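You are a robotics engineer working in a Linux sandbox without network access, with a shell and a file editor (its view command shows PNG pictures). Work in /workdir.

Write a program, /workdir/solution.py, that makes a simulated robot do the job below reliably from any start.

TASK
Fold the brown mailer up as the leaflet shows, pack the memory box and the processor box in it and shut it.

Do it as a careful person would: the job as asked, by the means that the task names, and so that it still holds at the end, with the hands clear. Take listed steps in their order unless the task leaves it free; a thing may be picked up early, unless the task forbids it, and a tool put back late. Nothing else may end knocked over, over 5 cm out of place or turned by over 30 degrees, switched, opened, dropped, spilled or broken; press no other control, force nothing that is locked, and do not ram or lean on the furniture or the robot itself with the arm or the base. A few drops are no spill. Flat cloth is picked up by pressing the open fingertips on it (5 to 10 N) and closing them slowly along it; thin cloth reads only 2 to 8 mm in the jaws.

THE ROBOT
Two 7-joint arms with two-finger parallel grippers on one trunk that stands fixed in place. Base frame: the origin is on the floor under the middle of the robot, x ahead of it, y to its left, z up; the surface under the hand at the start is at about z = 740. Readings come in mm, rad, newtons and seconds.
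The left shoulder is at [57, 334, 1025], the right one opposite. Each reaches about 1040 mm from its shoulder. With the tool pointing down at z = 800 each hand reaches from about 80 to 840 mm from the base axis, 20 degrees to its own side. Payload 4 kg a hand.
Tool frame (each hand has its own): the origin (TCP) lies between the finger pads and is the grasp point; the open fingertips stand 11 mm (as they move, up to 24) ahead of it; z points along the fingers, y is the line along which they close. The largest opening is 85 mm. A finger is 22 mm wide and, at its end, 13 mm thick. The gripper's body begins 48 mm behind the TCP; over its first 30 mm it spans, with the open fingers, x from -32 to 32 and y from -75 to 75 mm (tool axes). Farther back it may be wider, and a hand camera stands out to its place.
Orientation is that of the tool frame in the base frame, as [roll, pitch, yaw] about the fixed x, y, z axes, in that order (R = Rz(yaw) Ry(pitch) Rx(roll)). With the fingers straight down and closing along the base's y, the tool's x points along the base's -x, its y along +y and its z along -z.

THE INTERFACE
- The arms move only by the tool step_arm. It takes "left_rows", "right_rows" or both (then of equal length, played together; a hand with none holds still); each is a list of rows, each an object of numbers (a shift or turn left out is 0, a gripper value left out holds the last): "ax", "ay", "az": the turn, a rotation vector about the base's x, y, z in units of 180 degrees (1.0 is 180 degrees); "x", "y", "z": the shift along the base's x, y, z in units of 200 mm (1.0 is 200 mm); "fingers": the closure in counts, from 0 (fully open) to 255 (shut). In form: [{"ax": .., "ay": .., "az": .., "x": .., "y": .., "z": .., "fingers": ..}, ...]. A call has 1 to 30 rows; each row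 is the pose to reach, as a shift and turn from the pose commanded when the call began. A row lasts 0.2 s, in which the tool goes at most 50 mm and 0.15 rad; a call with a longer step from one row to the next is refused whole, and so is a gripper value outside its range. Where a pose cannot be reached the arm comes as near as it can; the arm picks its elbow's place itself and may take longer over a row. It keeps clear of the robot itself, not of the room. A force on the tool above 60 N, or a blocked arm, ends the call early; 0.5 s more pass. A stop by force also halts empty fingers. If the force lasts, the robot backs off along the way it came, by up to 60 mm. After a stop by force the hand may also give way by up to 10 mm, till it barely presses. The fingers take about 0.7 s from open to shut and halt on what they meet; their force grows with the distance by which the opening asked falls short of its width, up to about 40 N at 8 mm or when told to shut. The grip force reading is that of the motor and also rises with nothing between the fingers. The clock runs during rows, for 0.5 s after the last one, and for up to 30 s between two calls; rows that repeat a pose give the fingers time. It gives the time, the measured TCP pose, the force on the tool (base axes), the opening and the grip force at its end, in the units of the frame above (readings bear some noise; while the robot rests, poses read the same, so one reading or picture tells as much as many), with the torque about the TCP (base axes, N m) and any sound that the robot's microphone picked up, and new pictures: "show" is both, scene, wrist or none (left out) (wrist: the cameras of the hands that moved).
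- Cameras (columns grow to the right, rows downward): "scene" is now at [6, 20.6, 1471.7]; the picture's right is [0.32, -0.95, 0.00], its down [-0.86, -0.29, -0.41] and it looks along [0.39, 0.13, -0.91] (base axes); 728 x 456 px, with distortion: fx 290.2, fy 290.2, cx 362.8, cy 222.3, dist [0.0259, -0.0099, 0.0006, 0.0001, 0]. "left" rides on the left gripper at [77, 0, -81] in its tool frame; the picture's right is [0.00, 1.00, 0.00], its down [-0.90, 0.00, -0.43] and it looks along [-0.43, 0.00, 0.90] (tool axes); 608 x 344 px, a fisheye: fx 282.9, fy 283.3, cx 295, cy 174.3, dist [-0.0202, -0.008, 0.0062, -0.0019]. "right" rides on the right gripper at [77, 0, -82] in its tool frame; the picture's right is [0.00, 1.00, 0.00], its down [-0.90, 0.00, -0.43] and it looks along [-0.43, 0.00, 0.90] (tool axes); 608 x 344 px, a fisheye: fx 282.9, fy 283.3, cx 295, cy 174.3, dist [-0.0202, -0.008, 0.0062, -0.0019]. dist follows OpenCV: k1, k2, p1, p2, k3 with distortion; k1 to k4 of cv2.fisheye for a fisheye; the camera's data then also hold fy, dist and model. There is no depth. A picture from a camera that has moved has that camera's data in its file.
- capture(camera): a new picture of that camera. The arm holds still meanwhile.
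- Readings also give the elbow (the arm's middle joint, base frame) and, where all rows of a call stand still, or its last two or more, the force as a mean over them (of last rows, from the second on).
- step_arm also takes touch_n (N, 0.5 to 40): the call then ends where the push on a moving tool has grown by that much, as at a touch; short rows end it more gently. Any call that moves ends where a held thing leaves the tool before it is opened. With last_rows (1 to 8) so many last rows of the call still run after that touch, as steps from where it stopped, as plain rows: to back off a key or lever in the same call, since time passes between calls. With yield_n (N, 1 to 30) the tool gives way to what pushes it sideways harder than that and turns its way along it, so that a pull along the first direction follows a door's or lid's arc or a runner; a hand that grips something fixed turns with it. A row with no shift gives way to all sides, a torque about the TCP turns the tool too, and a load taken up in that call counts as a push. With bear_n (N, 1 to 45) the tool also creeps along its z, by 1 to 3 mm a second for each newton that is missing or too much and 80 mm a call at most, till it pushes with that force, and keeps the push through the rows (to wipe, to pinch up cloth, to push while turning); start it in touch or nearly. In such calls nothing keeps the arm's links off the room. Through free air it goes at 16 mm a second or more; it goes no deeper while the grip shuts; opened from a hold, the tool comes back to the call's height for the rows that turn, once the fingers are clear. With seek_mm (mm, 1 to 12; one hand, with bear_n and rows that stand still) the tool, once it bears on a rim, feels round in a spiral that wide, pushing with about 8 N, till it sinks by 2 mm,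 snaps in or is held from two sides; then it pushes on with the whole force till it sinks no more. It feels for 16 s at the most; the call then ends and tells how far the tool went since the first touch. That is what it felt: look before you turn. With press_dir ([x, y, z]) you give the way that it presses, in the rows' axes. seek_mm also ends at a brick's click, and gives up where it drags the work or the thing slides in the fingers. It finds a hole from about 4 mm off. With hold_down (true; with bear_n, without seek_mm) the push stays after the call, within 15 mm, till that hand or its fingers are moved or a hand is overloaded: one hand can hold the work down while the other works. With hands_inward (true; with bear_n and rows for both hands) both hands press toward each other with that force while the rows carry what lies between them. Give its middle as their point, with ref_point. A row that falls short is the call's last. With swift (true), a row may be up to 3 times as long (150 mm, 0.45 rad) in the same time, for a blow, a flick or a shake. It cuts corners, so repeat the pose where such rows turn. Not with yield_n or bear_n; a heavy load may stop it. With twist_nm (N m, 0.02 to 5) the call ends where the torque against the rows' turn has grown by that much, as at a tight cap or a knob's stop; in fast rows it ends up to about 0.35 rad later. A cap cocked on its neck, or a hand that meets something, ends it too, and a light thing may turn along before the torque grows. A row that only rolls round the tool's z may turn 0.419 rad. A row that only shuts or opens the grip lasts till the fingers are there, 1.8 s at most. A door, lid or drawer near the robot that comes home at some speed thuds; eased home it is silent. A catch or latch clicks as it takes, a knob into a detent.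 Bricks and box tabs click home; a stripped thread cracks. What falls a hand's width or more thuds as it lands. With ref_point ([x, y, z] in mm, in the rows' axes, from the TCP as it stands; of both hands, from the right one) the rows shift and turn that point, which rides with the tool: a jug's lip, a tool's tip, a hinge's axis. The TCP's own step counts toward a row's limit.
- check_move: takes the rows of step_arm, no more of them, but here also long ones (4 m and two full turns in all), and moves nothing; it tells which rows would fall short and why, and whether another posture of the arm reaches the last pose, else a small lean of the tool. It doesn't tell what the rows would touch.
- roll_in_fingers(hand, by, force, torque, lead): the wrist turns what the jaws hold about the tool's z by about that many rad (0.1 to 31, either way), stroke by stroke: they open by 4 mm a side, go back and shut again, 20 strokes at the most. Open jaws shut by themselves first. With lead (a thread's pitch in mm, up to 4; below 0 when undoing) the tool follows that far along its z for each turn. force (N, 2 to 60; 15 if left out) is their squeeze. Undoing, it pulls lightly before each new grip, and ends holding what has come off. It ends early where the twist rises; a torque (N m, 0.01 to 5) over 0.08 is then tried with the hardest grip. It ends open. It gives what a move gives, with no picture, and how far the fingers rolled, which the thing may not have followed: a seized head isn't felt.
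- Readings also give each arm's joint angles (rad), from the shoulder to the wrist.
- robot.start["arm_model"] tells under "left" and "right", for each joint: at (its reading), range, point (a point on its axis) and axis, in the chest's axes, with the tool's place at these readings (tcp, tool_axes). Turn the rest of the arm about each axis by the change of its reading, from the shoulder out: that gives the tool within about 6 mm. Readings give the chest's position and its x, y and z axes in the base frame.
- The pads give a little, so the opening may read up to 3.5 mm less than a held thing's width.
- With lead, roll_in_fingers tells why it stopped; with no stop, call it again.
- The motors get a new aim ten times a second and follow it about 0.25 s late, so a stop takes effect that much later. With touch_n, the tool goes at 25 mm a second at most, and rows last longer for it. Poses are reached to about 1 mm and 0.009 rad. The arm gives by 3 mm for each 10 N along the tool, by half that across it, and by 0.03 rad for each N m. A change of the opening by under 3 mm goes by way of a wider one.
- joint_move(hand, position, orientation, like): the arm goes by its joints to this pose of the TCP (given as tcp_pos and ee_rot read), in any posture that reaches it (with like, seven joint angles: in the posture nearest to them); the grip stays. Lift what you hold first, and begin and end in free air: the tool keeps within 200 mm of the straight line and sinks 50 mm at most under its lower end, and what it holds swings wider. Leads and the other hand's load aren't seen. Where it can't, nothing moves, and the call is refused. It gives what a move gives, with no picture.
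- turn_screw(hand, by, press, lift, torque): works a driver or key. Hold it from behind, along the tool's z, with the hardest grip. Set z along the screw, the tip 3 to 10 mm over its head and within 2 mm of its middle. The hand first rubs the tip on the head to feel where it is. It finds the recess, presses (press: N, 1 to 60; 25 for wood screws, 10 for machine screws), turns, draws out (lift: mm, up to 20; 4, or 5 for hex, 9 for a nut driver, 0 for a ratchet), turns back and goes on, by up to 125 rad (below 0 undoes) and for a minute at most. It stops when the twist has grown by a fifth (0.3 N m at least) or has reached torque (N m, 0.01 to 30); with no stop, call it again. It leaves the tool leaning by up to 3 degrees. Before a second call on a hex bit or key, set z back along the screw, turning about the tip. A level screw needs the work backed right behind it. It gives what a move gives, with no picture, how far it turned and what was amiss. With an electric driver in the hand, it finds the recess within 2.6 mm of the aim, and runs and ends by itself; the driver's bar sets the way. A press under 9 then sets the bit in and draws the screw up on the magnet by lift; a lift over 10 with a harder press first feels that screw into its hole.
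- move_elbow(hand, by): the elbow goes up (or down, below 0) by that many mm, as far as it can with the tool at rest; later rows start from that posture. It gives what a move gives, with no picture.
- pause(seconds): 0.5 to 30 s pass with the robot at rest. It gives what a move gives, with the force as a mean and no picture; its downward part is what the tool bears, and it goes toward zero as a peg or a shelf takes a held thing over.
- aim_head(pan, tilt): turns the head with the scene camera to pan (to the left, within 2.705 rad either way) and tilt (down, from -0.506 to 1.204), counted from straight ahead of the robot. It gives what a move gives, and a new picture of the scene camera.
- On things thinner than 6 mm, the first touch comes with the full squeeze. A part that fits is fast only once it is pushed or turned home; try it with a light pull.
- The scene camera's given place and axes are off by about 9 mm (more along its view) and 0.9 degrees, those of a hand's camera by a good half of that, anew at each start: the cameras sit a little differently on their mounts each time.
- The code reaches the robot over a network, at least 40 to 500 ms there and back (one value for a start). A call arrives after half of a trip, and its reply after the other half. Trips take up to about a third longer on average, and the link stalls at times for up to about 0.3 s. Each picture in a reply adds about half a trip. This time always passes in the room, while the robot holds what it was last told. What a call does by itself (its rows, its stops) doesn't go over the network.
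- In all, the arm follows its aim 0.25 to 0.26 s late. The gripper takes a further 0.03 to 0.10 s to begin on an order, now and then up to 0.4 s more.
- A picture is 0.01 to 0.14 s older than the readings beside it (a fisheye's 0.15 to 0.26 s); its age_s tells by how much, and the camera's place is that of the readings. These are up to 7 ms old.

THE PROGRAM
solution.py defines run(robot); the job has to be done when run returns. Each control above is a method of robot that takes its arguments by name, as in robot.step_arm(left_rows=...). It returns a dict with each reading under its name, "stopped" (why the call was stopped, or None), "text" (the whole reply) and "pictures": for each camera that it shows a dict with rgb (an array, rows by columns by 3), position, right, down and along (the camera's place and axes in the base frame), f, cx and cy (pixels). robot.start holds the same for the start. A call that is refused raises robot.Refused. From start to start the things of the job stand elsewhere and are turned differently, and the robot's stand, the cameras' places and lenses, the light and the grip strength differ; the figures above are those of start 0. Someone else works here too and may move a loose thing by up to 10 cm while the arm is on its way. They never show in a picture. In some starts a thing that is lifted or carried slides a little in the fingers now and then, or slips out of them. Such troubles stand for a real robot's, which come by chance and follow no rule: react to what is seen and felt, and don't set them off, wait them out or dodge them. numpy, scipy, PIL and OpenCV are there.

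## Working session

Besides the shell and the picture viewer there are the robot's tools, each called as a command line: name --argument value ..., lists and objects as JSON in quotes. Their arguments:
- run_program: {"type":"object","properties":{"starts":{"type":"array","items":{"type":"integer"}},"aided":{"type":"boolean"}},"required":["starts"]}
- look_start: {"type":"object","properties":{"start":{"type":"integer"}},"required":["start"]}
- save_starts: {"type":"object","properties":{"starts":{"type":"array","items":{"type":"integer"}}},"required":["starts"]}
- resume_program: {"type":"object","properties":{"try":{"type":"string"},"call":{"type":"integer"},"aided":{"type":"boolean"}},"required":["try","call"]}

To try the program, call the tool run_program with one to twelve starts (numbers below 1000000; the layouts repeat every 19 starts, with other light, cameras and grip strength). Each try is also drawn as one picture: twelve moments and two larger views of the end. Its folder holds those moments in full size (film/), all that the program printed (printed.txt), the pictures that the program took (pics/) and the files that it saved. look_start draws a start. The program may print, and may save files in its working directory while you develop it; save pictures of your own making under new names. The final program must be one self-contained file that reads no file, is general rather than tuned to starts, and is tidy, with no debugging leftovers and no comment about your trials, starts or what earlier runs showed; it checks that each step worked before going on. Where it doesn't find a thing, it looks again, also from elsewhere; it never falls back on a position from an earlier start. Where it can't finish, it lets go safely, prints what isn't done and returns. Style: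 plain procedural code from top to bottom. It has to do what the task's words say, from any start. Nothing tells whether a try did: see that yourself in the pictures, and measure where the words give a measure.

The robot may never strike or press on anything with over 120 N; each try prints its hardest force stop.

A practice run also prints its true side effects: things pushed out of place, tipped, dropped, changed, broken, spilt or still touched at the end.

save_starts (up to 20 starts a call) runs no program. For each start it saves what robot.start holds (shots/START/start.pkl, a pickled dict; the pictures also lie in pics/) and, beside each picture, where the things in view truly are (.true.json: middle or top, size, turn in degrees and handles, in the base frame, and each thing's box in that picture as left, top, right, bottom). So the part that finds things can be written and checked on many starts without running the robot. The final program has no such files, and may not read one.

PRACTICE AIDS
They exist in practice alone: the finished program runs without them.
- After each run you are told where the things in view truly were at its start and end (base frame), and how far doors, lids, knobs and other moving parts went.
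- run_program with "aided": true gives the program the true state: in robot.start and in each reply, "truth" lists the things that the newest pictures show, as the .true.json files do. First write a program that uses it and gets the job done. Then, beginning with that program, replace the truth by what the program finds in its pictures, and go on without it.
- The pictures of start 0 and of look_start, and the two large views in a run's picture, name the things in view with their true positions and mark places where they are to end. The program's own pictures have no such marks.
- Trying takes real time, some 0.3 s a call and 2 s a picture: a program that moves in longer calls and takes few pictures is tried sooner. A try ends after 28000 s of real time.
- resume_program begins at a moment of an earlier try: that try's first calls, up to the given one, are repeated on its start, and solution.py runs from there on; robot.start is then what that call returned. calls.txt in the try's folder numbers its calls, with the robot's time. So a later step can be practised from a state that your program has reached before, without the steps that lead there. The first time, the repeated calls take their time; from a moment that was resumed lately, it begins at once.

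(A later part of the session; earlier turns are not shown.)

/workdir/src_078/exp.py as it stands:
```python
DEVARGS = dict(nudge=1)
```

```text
truly, at the start (base frame, mm): brown mailer middle [385.0, -75.0, 741.0], turned -95.0 degrees; memory box middle [566.0, 289.0, 748.0], turned 109.0 degrees; brown mailer inside top [389.0, -75.0, 742.0], turned -95.0 degrees; processor box middle [592.0, 172.0, 748.0], turned -65.0 degrees; key switch middle [451.0, 424.0, 756.0], turned -90.0 degrees; key switch middle [495.0, 424.0, 756.0], turned -90.0 degrees; key switch middle [407.0, 424.0, 756.0], turned -90.0 degrees; key switch middle [539.0, 424.0, 756.0], turned -90.0 degrees; switch holder middle [473.0, 445.0, 747.0], turned -90.0 degrees; key switch middle [451.0, 466.0, 756.0], turned -90.0 degrees; key switch middle [495.0, 466.0, 756.0], turned -90.0 degrees; key switch middle [407.0, 466.0, 756.0], turned -90.0 degrees; key switch middle [539.0, 466.0, 756.0], turned -90.0 degrees; brown mailer back wall middle [464.0, -82.0, 741.0], turned to -0.0 degrees (shut 90.0, open 0.0); brown mailer right back ear middle [453.0, -187.0, 741.0], turned to 0.0 degrees (shut 90.0, open 0.0); brown mailer lid middle [541.0, -88.0, 741.0], turned to -0.0 degrees (shut 90.0, open 0.0)
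truly, at the end (base frame, mm): brown mailer middle [436.0, -178.0, 741.0], turned -90.0 degrees; memory box middle [566.0, 289.0, 748.0], turned 109.0 degrees; brown mailer inside top [440.0, -178.0, 742.0], turned -90.0 degrees; processor box middle [592.0, 172.0, 748.0], turned -65.0 degrees; brown mailer right lid wing middle [481.0, -276.0, 848.0], turned to -0.4 degrees (shut 90.0, open 0.0); brown mailer right wall top middle [437.0, -263.0, 798.0], turned to 55.9 degrees (shut 90.0, open 0.0); brown mailer tuck flap middle [481.0, -178.0, 920.0], turned to -20.3 degrees (shut 90.0, open 0.0); brown mailer right outer wall middle [437.0, -265.0, 769.0], turned to 88.8 degrees (shut 90.0, open 0.0); brown mailer right inner wall middle [437.0, -240.0, 783.0], turned to 72.6 degrees (shut 90.0, open 0.0); brown mailer right front ear middle [408.0, -262.0, 768.0], turned to 89.4 degrees (shut 90.0, open 0.0); brown mailer right back ear middle [465.0, -262.0, 767.0], turned to 89.4 degrees (shut 90.0, open 0.0); brown mailer lid middle [481.0, -178.0, 847.0], turned to 5.1 degrees (shut 90.0, open 0.0); brown mailer left inner wall middle [435.0, -5.0, 743.0], turned to 0.8 degrees (shut 90.0, open 0.0); brown mailer left lid wing middle [480.0, -80.0, 848.0], turned to -1.1 degrees (shut 90.0, open 0.0); brown mailer left wall top middle [435.0, -34.0, 741.0], turned to 1.2 degrees (shut 90.0, open 0.0); brown mailer front wall middle [385.0, -179.0, 769.0], turned to 89.4 degrees (shut 90.0, open 0.0)
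truly, parts that move: brown mailer back wall turns from 90 (shut) to 0 (open) degrees: -0 at the start, -0 to 147.3 on the way, 91.2 at the end; brown mailer right back ear turns from 90 (shut) to 0 (open) degrees: 0 at the start, -1.2 to 145.4 on the way, 89.4 at the end; brown mailer lid turns from 90 (shut) to 0 (open) degrees: -0 at the start, -0.1 to 22.5 on the way, 5.1 at the end; brown mailer right inner wall turns from 90 (shut) to 0 (open) degrees: -0 at the start, -0 to 128.3 on the way, 72.6 at the end; brown mailer right wall top turns from 90 (shut) to 0 (open) degrees: -0 at the start, -0.2 to 74.5 on the way, 55.9 at the end; brown mailer front wall turns from 90 (shut) to 0 (open) degrees: -0 at the start, -0 to 151.7 on the way, 89.4 at the end; brown mailer right outer wall turns from 90 (shut) to 0 (open) degrees: -0 at the start, -0.2 to 90.5 on the way, 88.8 at the end; brown mailer left outer wall turns from 90 (shut) to 0 (open) degrees: -0 at the start, -1.8 to 1.1 on the way, 0.6 at the end
Stopped: the mailer does not look as it should. Not done: the side walls.

start 8: the program ran to its end; ended at 557 s after 275 calls; force stops 0; side effects: mailer right roll is still touched; picture: runs/080_start8/film.png
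truly, at the start (base frame, mm): brown mailer middle [446.0, -120.0, 741.0], turned -99.0 degrees; memory box middle [403.0, 151.0, 748.0], turned -76.0 degrees; brown mailer inside top [450.0, -121.0, 742.0], turned -99.0 degrees; processor box middle [508.0, 126.0, 748.0], turned -171.0 degrees; brown mailer right back ear middle [506.0, -237.0, 741.0], turned to 0.0 degrees (shut 90.0, open 0.0); brown mailer right outer wall middle [428.0, -233.0, 741.0], turned to -0.0 degrees (shut 90.0, open 0.0); brown mailer back wall middle [524.0, -133.0, 741.0], turned to -0.0 degrees (shut 90.0, open 0.0); brown mailer right lid wing middle [587.0, -242.0, 741.0], turned to 0.0 degrees (shut 90.0, open 0.0); brown mailer right wall top middle [423.0, -263.0, 741.0], turned to -0.0 degrees (shut 90.0, open 0.0); brown mailer lid middle [601.0, -145.0, 741.0], turned to -0.0 degrees (shut 90.0, open 0.0); brown mailer right inner wall middle [419.0, -292.0, 741.0], turned to -0.0 degrees (shut 90.0, open 0.0); brown mailer right front ear middle [353.0, -212.0, 741.0], turned to -0.0 degrees (shut 90.0, open 0.0); key switch middle [489.0, 324.0, 756.0], turned -90.0 degrees; key switch middle [445.0, 324.0, 756.0], turned -90.0 degrees; brown mailer front wall middle [369.0, -108.0, 741.0], turned to 0.0 degrees (shut 90.0, open 0.0); brown mailer tuck flap middle [675.0, -157.0, 741.0], turned to -0.0 degrees (shut 90.0, open 0.0)
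truly, at the end (base frame, mm): brown mailer middle [409.0, -127.0, 741.0], turned -95.0 degrees; memory box middle [401.0, 181.0, 748.0], turned -76.0 degrees; brown mailer inside top [413.0, -128.0, 742.0], turned -95.0 degrees; processor box middle [563.0, 160.0, 748.0], turned -172.0 degrees; brown mailer right wall top middle [402.0, -210.0, 797.0], turned to 97.2 degrees (shut 90.0, open 0.0); brown mailer right inner wall middle [402.0, -208.0, 769.0], turned to 83.2 degrees (shut 90.0, open 0.0); brown mailer right outer wall middle [402.0, -213.0, 769.0], turned to 90.4 degrees (shut 90.0, open 0.0); brown mailer right front ear middle [372.0, -208.0, 768.0], turned to 90.0 degrees (shut 90.0, open 0.0); brown mailer right back ear middle [431.0, -213.0, 767.0], turned to 90.0 degrees (shut 90.0, open 0.0); brown mailer right lid wing middle [448.0, -229.0, 848.0], turned to 0.0 degrees (shut 90.0, open 0.0); brown mailer left lid wing middle [464.0, -33.0, 848.0], turned to -1.3 degrees (shut 90.0, open 0.0); brown mailer front wall middle [357.0, -123.0, 769.0], turned to 88.0 degrees (shut 90.0, open 0.0); brown mailer lid middle [456.0, -131.0, 847.0], turned to 5.6 degrees (shut 90.0, open 0.0); brown mailer back wall middle [460.0, -131.0, 769.0], turned to 89.6 degrees (shut 90.0, open 0.0); brown mailer left wall top middle [415.0, -44.0, 797.0], turned to 95.6 degrees (shut 90.0, open 0.0); brown mailer left outer wall middle [416.0, -42.0, 769.0], turned to 89.5 degrees (shut 90.0, open 0.0)
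truly, parts that move: brown mailer right back ear turns from 90 (shut) to 0 (open) degrees: 0 at the start, -1.2 to 146.2 on the way, 90 at the end; brown mailer right outer wall turns from 90 (shut) to 0 (open) degrees: -0 at the start, -0.2 to 90.5 on the way, 90.4 at the end; brown mailer back wall turns from 90 (shut) to 0 (open) degrees: -0 at the start, -0 to 147.7 on the way, 89.6 at the end; brown mailer right lid wing turns from 90 (shut) to 0 (open) degrees: 0 at the start, 0 to 0 on the way, 0 at the end; brown mailer right wall top turns from 90 (shut) to 0 (open) degrees: -0 at the start, -0.2 to 97.2 on the way, 97.2 at the end; brown mailer lid turns from 90 (shut) to 0 (open) degrees: -0 at the start, -0 to 22 on the way, 5.6 at the end; brown mailer right inner wall turns from 90 (shut) to 0 (open) degrees: -0 at the start, -0 to 128.2 on the way, 83.2 at the end; brown mailer right front ear turns from 90 (shut) to 0 (open) degrees: -0 at the start, -26.8 to 147.1 on the way, 90 at the end
The mailer is folded, packed and shut.

start 0: the program ran to its end; ended at 855 s after 515 calls; force stops 0; side effects: none; picture: runs/080_start0/film.png
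truly, at the start (base frame, mm): brown mailer middle [383.0, -87.0, 741.0], turned -55.0 degrees; memory box middle [308.0, 270.0, 748.0], turned -96.0 degrees; brown mailer inside top [386.0, -84.0, 742.0], turned -55.0 degrees; processor box middle [418.0, 173.0, 748.0], turned 90.0 degrees; brown mailer right back ear middle [507.0, -128.0, 741.0], turned to 0.0 degrees (shut 90.0, open 0.0); brown mailer right wall top middle [466.0, -204.0, 741.0], turned to -0.0 degrees (shut 90.0, open 0.0); brown mailer right inner wall middle [483.0, -228.0, 741.0], turned to -0.0 degrees (shut 90.0, open 0.0); brown mailer right outer wall middle [448.0, -180.0, 741.0], turned to -0.0 degrees (shut 90.0, open 0.0); brown mailer right lid wing middle [568.0, -75.0, 741.0], turned to 0.0 degrees (shut 90.0, open 0.0); brown mailer right front ear middle [380.0, -217.0, 741.0], turned to -0.0 degrees (shut 90.0, open 0.0); brown mailer back wall middle [447.0, -41.0, 741.0], turned to -0.0 degrees (shut 90.0, open 0.0); brown mailer lid middle [511.0, 4.0, 741.0], turned to -0.0 degrees (shut 90.0, open 0.0); brown mailer front wall middle [318.0, -132.0, 741.0], turned to 0.0 degrees (shut 90.0, open 0.0); key switch middle [439.0, 424.0, 756.0], turned -90.0 degrees; rubber stamp middle [635.0, 265.0, 779.0], turned -100.0 degrees; key switch middle [395.0, 424.0, 756.0], turned -90.0 degrees
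truly, at the end (base frame, mm): brown mailer middle [422.0, -166.0, 741.0], turned -90.0 degrees; memory box middle [308.0, 270.0, 748.0], turned -96.0 degrees; brown mailer inside top [426.0, -166.0, 742.0], turned -90.0 degrees; processor box middle [418.0, 173.0, 748.0], turned 90.0 degrees; brown mailer left inner wall middle [422.0, 8.0, 742.0], turned to 0.4 degrees (shut 90.0, open 0.0); brown mailer left wall top middle [422.0, -21.0, 741.0], turned to 1.0 degrees (shut 90.0, open 0.0); brown mailer left outer wall middle [422.0, -52.0, 741.0], turned to -0.0 degrees (shut 90.0, open 0.0); brown mailer left front ear middle [359.0, -81.0, 773.0], turned to 87.4 degrees (shut 90.0, open 0.0); brown mailer left back ear middle [488.0, -81.0, 772.0], turned to 86.4 degrees (shut 90.0, open 0.0); brown mailer left lid wing middle [568.0, -67.0, 790.0], turned to 0.1 degrees (shut 90.0, open 0.0); brown mailer right lid wing middle [569.0, -264.0, 790.0], turned to 0.1 degrees (shut 90.0, open 0.0); brown mailer right front ear middle [350.0, -227.0, 757.0], turned to 171.9 degrees (shut 90.0, open 0.0); brown mailer right outer wall middle [423.0, -224.0, 748.0], turned to 166.2 degrees (shut 90.0, open 0.0); brown mailer right back ear middle [496.0, -227.0, 755.0], turned to 170.9 degrees (shut 90.0, open 0.0); brown mailer right wall top middle [423.0, -195.0, 754.0], turned to 12.9 degrees (shut 90.0, open 0.0); brown mailer right inner wall middle [422.0, -166.0, 749.0], turned to 12.7 degrees (shut 90.0, open 0.0)
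truly, parts that move: brown mailer right back ear turns from 90 (shut) to 0 (open) degrees: 0 at the start, -1.2 to 172 on the way, 170.9 at the end; brown mailer right wall top turns from 90 (shut) to 0 (open) degrees: -0 at the start, -0.2 to 51.9 on the way, 12.9 at the end; brown mailer right inner wall turns from 90 (shut) to 0 (open) degrees: -0 at the start, -0 to 127.9 on the way, 12.7 at the end; brown mailer right outer wall turns from 90 (shut) to 0 (open) degrees: -0 at the start, -0.2 to 167.6 on the way, 166.2 at the end; brown mailer right lid wing turns from 90 (shut) to 0 (open) degrees: 0 at the start, 0 to 0.2 on the way, 0.1 at the end; brown mailer right front ear turns from 90 (shut) to 0 (open) degrees: -0 at the start, -26.9 to 172 on the way, 171.9 at the end; brown mailer back wall turns from 90 (shut) to 0 (open) degrees: -0 at the start, -0 to 147.4 on the way, 24.4 at the end; brown mailer lid turns from 90 (shut) to 0 (open) degrees: -0 at the start, -0.1 to 22 on the way, 6.8 at the end
Stopped: the mailer does not look as it should. Not done: the side walls.

start 1: the program ran to its end; ended at 985 s after 523 calls; force stops 2, the hardest at 60 N; side effects: none; picture: runs/080_start1/film.png
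truly, at the start (base frame, mm): brown mailer middle [359.0, -205.0, 741.0], turned -64.0 degrees; memory box middle [288.0, 150.0, 748.0], turned -11.0 degrees; brown mailer inside top [363.0, -203.0, 742.0], turned -64.0 degrees; processor box middle [358.0, 28.0, 748.0], turned -179.0 degrees; rubber stamp middle [635.0, 115.0, 779.0], turned -100.0 degrees; key switch middle [439.0, 274.0, 756.0], turned -90.0 degrees; key switch middle [395.0, 274.0, 756.0], turned -90.0 degrees; brown mailer left lid wing middle [458.0, -47.0, 741.0], turned to 0.0 degrees (shut 90.0, open 0.0); brown mailer right wall top middle [423.0, -335.0, 741.0], turned to -0.0 degrees (shut 90.0, open 0.0); key switch middle [439.0, 316.0, 756.0], turned -90.0 degrees; brown mailer right outer wall middle [409.0, -308.0, 741.0], turned to -0.0 degrees (shut 90.0, open 0.0); brown mailer right inner wall middle [436.0, -361.0, 741.0], turned to -0.0 degrees (shut 90.0, open 0.0); brown mailer right back ear middle [475.0, -266.0, 741.0], turned to 0.0 degrees (shut 90.0, open 0.0); key switch middle [351.0, 274.0, 756.0], turned -90.0 degrees; key switch middle [395.0, 316.0, 756.0], turned -90.0 degrees; brown mailer right front ear middle [336.0, -334.0, 741.0], turned to -0.0 degrees (shut 90.0, open 0.0)
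truly, at the end (base frame, mm): brown mailer middle [409.0, -233.0, 741.0], turned -88.0 degrees; memory box middle [288.0, 150.0, 748.0], turned -11.0 degrees; brown mailer inside top [413.0, -233.0, 742.0], turned -88.0 degrees; processor box middle [532.0, 153.0, 748.0], turned -180.0 degrees; brown mailer tuck flap middle [468.0, -231.0, 920.0], turned to -20.6 degrees (shut 90.0, open 0.0); brown mailer lid middle [462.0, -231.0, 847.0], turned to 5.7 degrees (shut 90.0, open 0.0); brown mailer right lid wing middle [465.0, -329.0, 848.0], turned to 0.1 degrees (shut 90.0, open 0.0); brown mailer front wall middle [358.0, -235.0, 769.0], turned to 90.7 degrees (shut 90.0, open 0.0); brown mailer left lid wing middle [458.0, -133.0, 848.0], turned to -1.1 degrees (shut 90.0, open 0.0); brown mailer right inner wall middle [413.0, -344.0, 796.0], turned to 30.9 degrees (shut 90.0, open 0.0); brown mailer back wall middle [462.0, -231.0, 769.0], turned to 86.3 degrees (shut 90.0, open 0.0); brown mailer right front ear middle [383.0, -318.0, 767.0], turned to 89.4 degrees (shut 90.0, open 0.0); brown mailer right back ear middle [442.0, -316.0, 769.0], turned to 88.7 degrees (shut 90.0, open 0.0); brown mailer left inner wall middle [402.0, -59.0, 742.0], turned to 0.2 degrees (shut 90.0, open 0.0); brown mailer right wall top middle [414.0, -364.0, 775.0], turned to 70.4 degrees (shut 90.0, open 0.0); brown mailer right outer wall middle [413.0, -342.0, 757.0], turned to 34.6 degrees (shut 90.0, open 0.0)
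truly, parts that move: brown mailer left lid wing turns from 90 (shut) to 0 (open) degrees: 0 at the start, -1.1 to 0.2 on the way, -1.1 at the end; brown mailer right wall top turns from 90 (shut) to 0 (open) degrees: -0 at the start, -0.4 to 167.4 on the way, 70.4 at the end; brown mailer right outer wall turns from 90 (shut) to 0 (open) degrees: -0 at the start, -0.2 to 120.2 on the way, 34.6 at the end; brown mailer right inner wall turns from 90 (shut) to 0 (open) degrees: -0 at the start, -50.8 to 128.1 on the way, 30.9 at the end; brown mailer right back ear turns from 90 (shut) to 0 (open) degrees: 0 at the start, -1.2 to 168.4 on the way, 88.7 at the end; brown mailer right front ear turns from 90 (shut) to 0 (open) degrees: -0 at the start, -27.4 to 170.5 on the way, 89.4 at the end; brown mailer back wall turns from 90 (shut) to 0 (open) degrees: -0 at the start, -0 to 146.7 on the way, 86.3 at the end; brown mailer front wall turns from 90 (shut) to 0 (open) degrees: 0 at the start, 0 to 152.2 on the way, 90.7 at the end
Stopped: the right side wall did not come up. Not done: the side walls.
```

```bash
cd /workdir; cat src/exp.py; cat src/4_fold.py
```

```text
DEVARGS = dict(stop=4, by={42: {}, 46: {}, 51: {}, 32: {}, 
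 19: dict(leans=(2.5,5,1)), 21: dict(leans=(2.5,5,1)), 25: dict(leans=(5,2.5,1)), 11: dict(leans=(5,2.5,1)), 
 4: dict(leans=(-2,2.5,5,1)), 8: dict(leans=(3.5,2.5,5,1)),
 0: dict(fail=dict(left=1,right=1)), 1: dict(fail=dict(left=1,right=1))})


# ---------------------------------------------------------------- turning the blank

SPOTS = [(175, 0), (-175, 0), (114, 0), (-114, 0), (100, -78), (-100, -78), (100, 78), (-100, 78),
         (45, -76), (-45, -76), (50, 170), (-50, 170), (0, 228), (0, 150), (0, -20)]


def place_about(pivot, yaw):
    return np.r_[(pivot - yawed(yaw) @ PIVOT)[:2], yaw]


def stroke_places(target):
    """Places for one stroke: the blank first slides to the target, then turns by 75 degrees at most.

    The stroke goes a little too far, since the fingers give and creep."""
    start, end = to_base(PIVOT), to_base(PIVOT, target)
    end = end + 3.5 * (end - start) / max(length(end - start), 3.5)
    rest = wrap(target[2] - now.place[2])
    rest = 1.25 * rest + 2 * np.sign(rest) if abs(rest) > 3 else 0
    by = rest / np.ceil(max(abs(rest), 1) / 75)
    slide = [place_about(start + (end - start) * t, now.place[2])
             for t in np.linspace(0, 1, int(length(end - start) / 12) + 2)]
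    return slide + [place_about(end, now.place[2] + by * t) for t in np.linspace(0, 1, int(abs(by) / 4) + 2)[1:]]


def on_spot(hand, spot, place, w):
    return at((*spot, w), yawed(-place[2]) @ leaning(0, -24 * SIDE[hand], V * SIDE[hand]), HEEL, SHUT, place)


def spots_for(places, spots):
    """The two spots that keep the hands farthest apart, within reach and over the table during a stroke."""
    tracks = np.array([to_base([(u, v, 0) for u, v in spots], place) for place in places])
    good = (tracks[:, :, 0].min(0) > now.back - 385) & (tracks[:, :, 0].max(0) < now.back - 65)
    left, right = (good & [all(265 < length(wrist(hand, on_spot(hand, spot, place, 0))) < 705 for place in places)
                           for spot in spots] for hand in HANDS)
    apart = (tracks[:, :, None, 1] - tracks[:, None, :, 1]).min(0) * (left[:, None] & right[None, :])
    if apart.max() < 120:
        raise Trouble('the blank lies where the hands cannot draw it')
    return {hand: spots[k] for hand, k in zip(HANDS, np.unravel_index(np.argmax(apart), apart.shape))}


def drag_blank(target, choice):
    """One stroke with both fingertips pressed on the blank."""
    places = stroke_places(target)
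    spots = spots_for(places, choice)
    mark('spots', spots, places[-1])  #dev
    play({hand: over(hand, on_spot(hand, spots[hand], places[0], 8), 90) for hand in HANDS})
    depth = dict.fromkeys(HANDS, -1.0)
    for _ in range(4):
        play({hand: route(hand, [on_spot(hand, spots[hand], places[0], depth[hand])], 3) for hand in HANDS})
        if all(7 < force(hand)[2] < 16 for hand in HANDS):
            break
        depth = {hand: depth[hand] - 0.3 * (11 - force(hand)[2]) for hand in HANDS}
    play({hand: [on_spot(hand, spots[hand], place, depth[hand]) for place in places + places[-1:]] for hand in HANDS})
    play({hand: route(hand, [on_spot(hand, spots[hand], places[-1], 10),
                             at((0, -110 * SIDE[hand], 130), leaning(0, -24 * SIDE[hand], V * SIDE[hand]), HEEL, SHUT,
                                (*to_base((*spots[hand], 0), places[-1])[:2], 0))]) for hand in HANDS})
    now.place = places[-1]


def leaflet_foot(picture):
    """How far ahead the table is clear behind the place for folding."""
    cells = grid((500, -205), (900, -65), 2, now.table)
    pixels = project(picture, cells)
    clear = (sample(picture['warmth'], pixels) < 0.21) | (sample(outline_mask(picture, model(now.place, now.angles)[0]), pixels) > 0)
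    clear = cv2.morphologyEx(np.uint8(clear), cv2.MORPH_OPEN, np.ones((3, 7)))
    return float(np.median((clear * cells[..., 0]).max(0)))


def feel_table():
    """Measures the table's height by a touch on the blank."""
    come_down('right', at((0, 0, 26), outward('right', 0), fingers=SHUT), 90)
    touched = move('right', [at((0, 0, -15), outward('right', 0))], 4, 0, touch_n=2)
    height = fingertip('right')[2] - 2
    move('right', [at((0, 0, 120), outward('right', 0))], 45, 0)
    mark('table', height)  #dev
    if not touched or height > 10:
        raise Trouble('the table is not where it was expected')
    now.table += height


def lay_out():
    """Brings the blank to the place for folding, with its lid away from the robot."""
    now.back = leaflet_foot(find_blank())
    target = vec(np.clip(now.back - 306, 324, 470), -125, -90)
    mark('target', now.back, target)  #dev
    clear_the_way(target)
    for _ in range(12):
        off = to_base(PIVOT) - to_base(PIVOT, target)
        if abs(wrap(now.place[2] - target[2])) < 4 and abs(off[0]) < 5 and abs(off[1]) < 12:
            now.place[2] = wrap(now.place[2])
            return
        drag_blank(target, SPOTS)
        find_blank()
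    raise Trouble('the blank could not be drawn into place')


# ---------------------------------------------------------------- walls

SET_TIME = 9           # seconds for which a crease is held over, so that it springs back less


def aside(hand, out=150, w=130, lean=42):
    """Takes a hand to where its camera sees the whole mailer."""
    come_down(hand, at((SIDE[hand] * out, -15, w), outward(hand, lean), fingers=SHUT), 100)


def watch(hand, *guesses, out=150):
    aside(hand, out)
    look(hand, *guesses)


def steady(hand, point, lean, newtons):
    """Holds the mailer down with one hand, and makes sure with the other that it lies where it did."""
    for _ in range(3):
        before = now.place
        hold(hand, point, lean, newtons, 100)
        watch(OTHER[hand])
        if length(now.place[:2] - before[:2]) < 8:
            return
    raise Trouble('the mailer does not stay in its place')


def raise_edge(hand, edge, inward, width, reach, angle, lean=0):
    """Presses the fingertip against the edge of a panel that lies at a low angle and draws it up by friction,
    then gets a lower hold and pushes the panel over, till the finger is reach mm short of the crease."""
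    tool = leaning(lean, 0, inward if inward[0] else -V)
    face = (NOSE if tool[:, 0] @ inward > 0 else HEEL) + 7.5 * np.sign(lean) * np.sign(-tool[2, 1]) * V
    come_down(hand, at(edge - 5 * inward + 4 * UP, tool, face, SHUT), 90)
    if move(hand, [shifted(hand, -8 * UP)], 2, 0, touch_n=2):
        expect(fingertip(hand, face)[2] < 2.5, 'the %s hand met something beside the mailer' % hand)
    else:
        move(hand, [at(edge - 5 * inward, tool, face)])
    start = now.aim[hand]
    for first, last in [(0, 30), (8, 54)] if angle < 10 else [(min(angle, 35), 56)]:
        arc = first + (last - first) * np.linspace(0, 1, 10) ** 1.5
        step = (10 + width * (1 - cos(first))) * inward
        for _ in range(6):
            move(hand, [shifted(hand, step)], 3, 3)
            push = -force(hand) @ inward
            push -= 0.7 * max(force(hand)[2], 0) * (push < 5)
            if 5.5 < push < 11:
                break
            step = np.clip((8 - push) * 0.65, -5, 5) * inward
        expect((fingertip(hand, face) - edge) @ inward < 12 + width * (1 - cos(first + 15)),
               'the %s hand missed the edge of the card' % hand)
        pressed = to_mailer(now.aim[hand][0] + now.aim[hand][1] @ face)
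        move(hand, [at(pressed + width * (UP * (sin(a) - sin(arc[0])) - inward * (cos(a) - cos(arc[0]))), tool, face)
                    for a in arc[1:]], rest=0)
        mark('arc')  #dev
        if first == 0:
            move(hand, [raised(start, 24), start], 9, 1)
    move(hand, [at(edge + (width - reach) * inward + 27 * UP, tool, face)], 5, 1, touch_n=11)
    mark('raised')  #dev
    move(hand, [at(edge - 10 * inward + 40 * UP, tool, face), at(edge - 10 * inward + 80 * UP, tool, face)], 20, 0)


def raise_front_wall():
    steady('right', (25, 20, 2), 40, 37)
    now.second_look = 'left', {'front': 35}
    raise_edge('left', vec(-30, -106.7, 0), V, 55.6, -5, now.angles['front'])
    watch('left', {'front': 48})
    expect(now.angles['front'] > 35, 'the front wall could not be raised')


def raise_flap():
    aside('right')
    steady('left', (-25, 20, 2), 40, 37)
    now.second_look = 'right', {'flap': 35}
    raise_edge('right', vec(10, 258, 0), -V, 51.3, -8, now.angles['flap'], 10)
    watch('right', {'flap': 50})
    expect(now.angles['flap'] > 42, 'the flap could not be raised')


def flap_pinched(wall, fingers=None):
    """Where the fingers hold the upright flap when the lid and the back wall stand at an angle."""
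    reach = 155.6 + min(1.5, wall / 40)
    return at((10, 51.1 + reach * cos(wall), 9 + reach * sin(wall)), leaning(0, 0, -U), fingers=fingers)


def fold_back_wall():
    """Carries the flap over the mailer, which takes the lid and the back wall along."""
    steady('left', (-134, -2, 2), 38, 39)
    come_down('right', flap_pinched(0, closure(80)), 90)
    grip('right', SHUT)
    expect(gap('right') > 1, 'the flap could not be gripped')
    move('right', [flap_pinched(wall) for wall in list(range(10, 151, 10)) + [156, 161]], 20)
    mark('back over')  #dev
    wait(SET_TIME)
    move('right', [flap_pinched(wall) for wall in (150, 135, 120, 105, 94, 88)], 20)
    grip('right', closure(34))
    move('right', [shifted('right', 10 * UP), shifted('right', 75 * UP)], 30, 0)
    move('right', [at((150, 20, 220), outward('right', 30), fingers=SHUT)], 45, 0)
    watch('right', {'back': 83, 'lid': 6, 'flap': -17, 'left back ear': -6, 'right back ear': -6})
    expect(now.angles['back'] > 70, 'the back wall did not stay up')


def make_room():
    """Slides the mailer away from the robot, into the room that the lid has left."""
    if now.place[0] < 390:
        let_up('left')
        drag_blank(vec(435, *now.place[1:]), SPOTS[:2])
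        watch('right')


def fold_front_wall():
    hold_for_side('left')
    tool = leaning(0, 0, -V)
    come_down('left', at((-30, -115, 28), tool, fingers=SHUT), 100)
    move('left', [at((-30, v, w), tool) for v, w in ((-80, 34), (-62, 40), (-42, 41), (-28, 32), (-24, 24), (-23, 21))])
    mark('front over')  #dev
    wait(SET_TIME)
    move('left', [at((-30, v, w), tool) for v, w in ((-24, 24), (-28, 32), (-42, 41), (-70, 42), (-85, 90))], 15, 0)
    watch('left', {'front': 89, 'left front ear': -11, 'right front ear': -11})
    expect(now.angles['front'] > 70, 'the front wall did not stay up')


def hold_for_side(hand):
    """Holds the mailer down with the other hand, so that this one can work on its own side."""
    if OTHER[hand] not in now.holding:
        if hand == 'right':
            steady('left', (-24, -8, 2), 28, 30)
        elif now.angles['right outer'] > 45:
            steady('right', (64, -8, 55), 76, 35)
        else:
            steady('right', (132, 0, 2), 38, 39)


def fold_ears(hand):
    side = SIDE[hand]
    hold_for_side(hand)
    for end in (-1, 1):
        def spot(u, inside):
            swing = 20 * np.clip((20 - inside) / 45, 0, 1) * (end < 0)
            return at((side * u, end * (52 - inside), 15),
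                      leaning(side * 62 * cos(swing), 62 * sin(swing), -vec(side * cos(swing), sin(swing), 0)), fingers=SHUT)

        if end < 0:
            come_down(hand, spot(122, -42), 75)
        else:
            move(hand, [spot(145, 28), spot(145, -32), spot(122, -34)], 30, 0)
        move(hand, [spot(*p) for p in ((122, -15), (118, 5), (106, 21), (90, 29), (76, 30), (62, 26))])
        mark('ear over')  #dev
        wait(SET_TIME)
        move(hand, [spot(90, 29), spot(130, 29)], 20, 0)
    move(hand, [at((side * 175, 0, 70), outward(hand, 50))], 30, 0)
    ears = hand + ' front ear', hand + ' back ear'
    watch(hand, {'front': 83, 'back': 81, **dict.fromkeys(ears, 87)})
    expect(min(now.angles[ear] for ear in ears) > 55, 'the %s ears did not stay in' % hand)
    now.ears_in.add(hand)


def raise_inner_wall(hand):
    side = SIDE[hand]
    raise_edge(hand, vec(side * 203.3, 0, 0), -side * U, 57, 15, now.angles[hand + ' inner'])
    now.angles[hand + ' top'] = 5
    watch(hand, {hand + ' inner': 27}, out=235)
    expect(now.angles[hand + ' inner'] + now.angles[hand + ' top'] > 22, 'the %s side could not be raised' % hand)


def lay_side_wall(hand):
    """Gets under the raised inner wall, stands the side wall up and lays the inner wall over the box.

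    A side wall that has been rolled before is pushed on its outside, and the finger then slides over its top."""
    def on_arc(radius, a):
        return at((SIDE[hand] * (85.7 + radius * cos(a)), -0.06 * a, 1 + radius * sin(a)),
                  outward(hand, np.interp(a, [35, 85], [40, 20]), -a / 20), NOSE, SHUT)

    if now.angles[hand + ' top'] + now.angles[hand + ' inner'] < 68:
        arc = (99, 16), (95, 25), (93, 35), (91, 45), (87, 55), (82, 65), (78, 75), (78, 88), (78, 100)
        laying = (63, 71, 20), (57, 63, 28), (56, 59, 30)
    else:
        arc = (90, 16), (53, 25), (53, 40), (53, 55), (53, 70), (54, 80), (56, 86)
        laying = (103, 54, 20), (92, 57, 20), (82, 59, 20), (74, 57, 20), (64, 54, 25), (56, 52, 30)
    come_down(hand, on_arc(127.5, 7.9), 100)
    blocked = move(hand, [on_arc(*spot) for spot in ((108, 9.6), *arc)], rest=0, touch_n=14)
    expect(not blocked, 'the %s side wall did not give way' % hand)
    mark('stood')  #dev
    move(hand, [in_box(hand, *spot, HEEL) for spot in laying], rest=1)
    mark('laid')  #dev


def in_box(hand, out, w, lean=0, corner=TIP):
    return at((SIDE[hand] * out, -6, w), outward(hand, lean, -5), corner)


def roll_side_wall(hand):
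    """Rolls the inner wall down inside."""
    move(hand, [in_box(hand, *spot, HEEL) for spot in ((52, 52, 28), (51, 45, 25), (51, 36, 15), (53, 30, 5))]
         + [in_box(hand, out, 27) for out in (51, 58, 66)], 7)


def press_side_wall(hand, lean, newtons):
    """Pushes the inner wall against the ears with the fingertip leading, so that its tab stands over the slot,
    and presses on the wall's top with the ledge of the finger till the tab clicks."""
    for out in np.arange(70.5, 83, 1.5):
        move(hand, [in_box(hand, out, 25, -lean)], 3)
        if -SIDE[hand] * force(hand)[0] > 4:
            break
    mark('pushed', out, lean)  #dev
    for w in (21, 18, 15, 12, 9, 6, 3, 0):
        if now.clicked:
            return
        move(hand, [in_box(hand, out, w, -lean)], 3)
        if force(hand)[2] > newtons:
            return
    expect(now.clicked or force(hand)[2] > 5, 'the %s side wall did not come up' % hand)


def on_ears(w, width):
    return at((-78, 1, w), outward('left', 80), vec(-11, 0, tip_reach(width)), closure(width))


def square_walls():
    """Draws the front and back walls upright by their left ears, with jaws that close as they press on them."""
    come_down('left', on_ears(62, 46), 90)
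    play({'left': [on_ears(57, 46), on_ears(54, 46)] + [on_ears(53 - 0.7 * k - 0.02 * k * k, 46 - 3.1 * k)
                                                        for k in (*range(15), 14, 14)]})
    now.ears_in.discard('left')
    mark('squared')  #dev


def side_at(hand, outer, top, inner):
    return {hand + ' outer': outer, hand + ' top': top, hand + ' inner': inner}


def fold_side_wall(hand):
    hold_for_side(hand)
    if hand not in now.ears_in:
        fold_ears(hand)
    if sum(now.angles[name] for name in side_at(hand, 0, 0, 0)) < 22:
        raise_inner_wall(hand)
    now.clicked = False
    now.second_look = hand, {}, side_at(hand, 40, 30, 50), side_at(hand, 70, 40, 75)
    lay_side_wall(hand)
    if hand == 'right':
        let_up('left', 90)
        hold('left', (-130, -12, 2), 35, 35)
    roll_side_wall(hand)
    if DEVARGS.get('fail', {}).pop(hand, 0):  #dev
        press_side_wall(hand, 0, 3)  #dev
        move(hand, [in_box(hand, 70, 27), in_box(hand, 55, 40), in_box(hand, 55, 100)], 15)  #dev
        raise Trouble('test')  #dev
    for attempt, lean in enumerate(DEVARGS.get('leans', (1.5, 2.5, 5, 1, 2, 4))):
        if hand == 'right' and attempt % 3 == 0:
            press_side_wall(hand, lean, 10)
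            mark('ledge')  #dev
            square_walls()
        if not now.clicked:
            press_side_wall(hand, lean, 20 + 2 * attempt)
        mark('pressed', now.clicked)  #dev
        if now.clicked:
            break
    move(hand, [in_box(hand, 70, 27), in_box(hand, 55, 40), in_box(hand, 55, 100)], 15)
    expect(now.clicked, 'the %s side wall did not lock' % hand)
    hold(hand, (SIDE[hand] * 64, -8, 55), 76, 35, 100)
    mark('top held', now.clicked)  #dev
    now.angles.update(side_at(hand, 90, 95, 85))
    watch('left')
```

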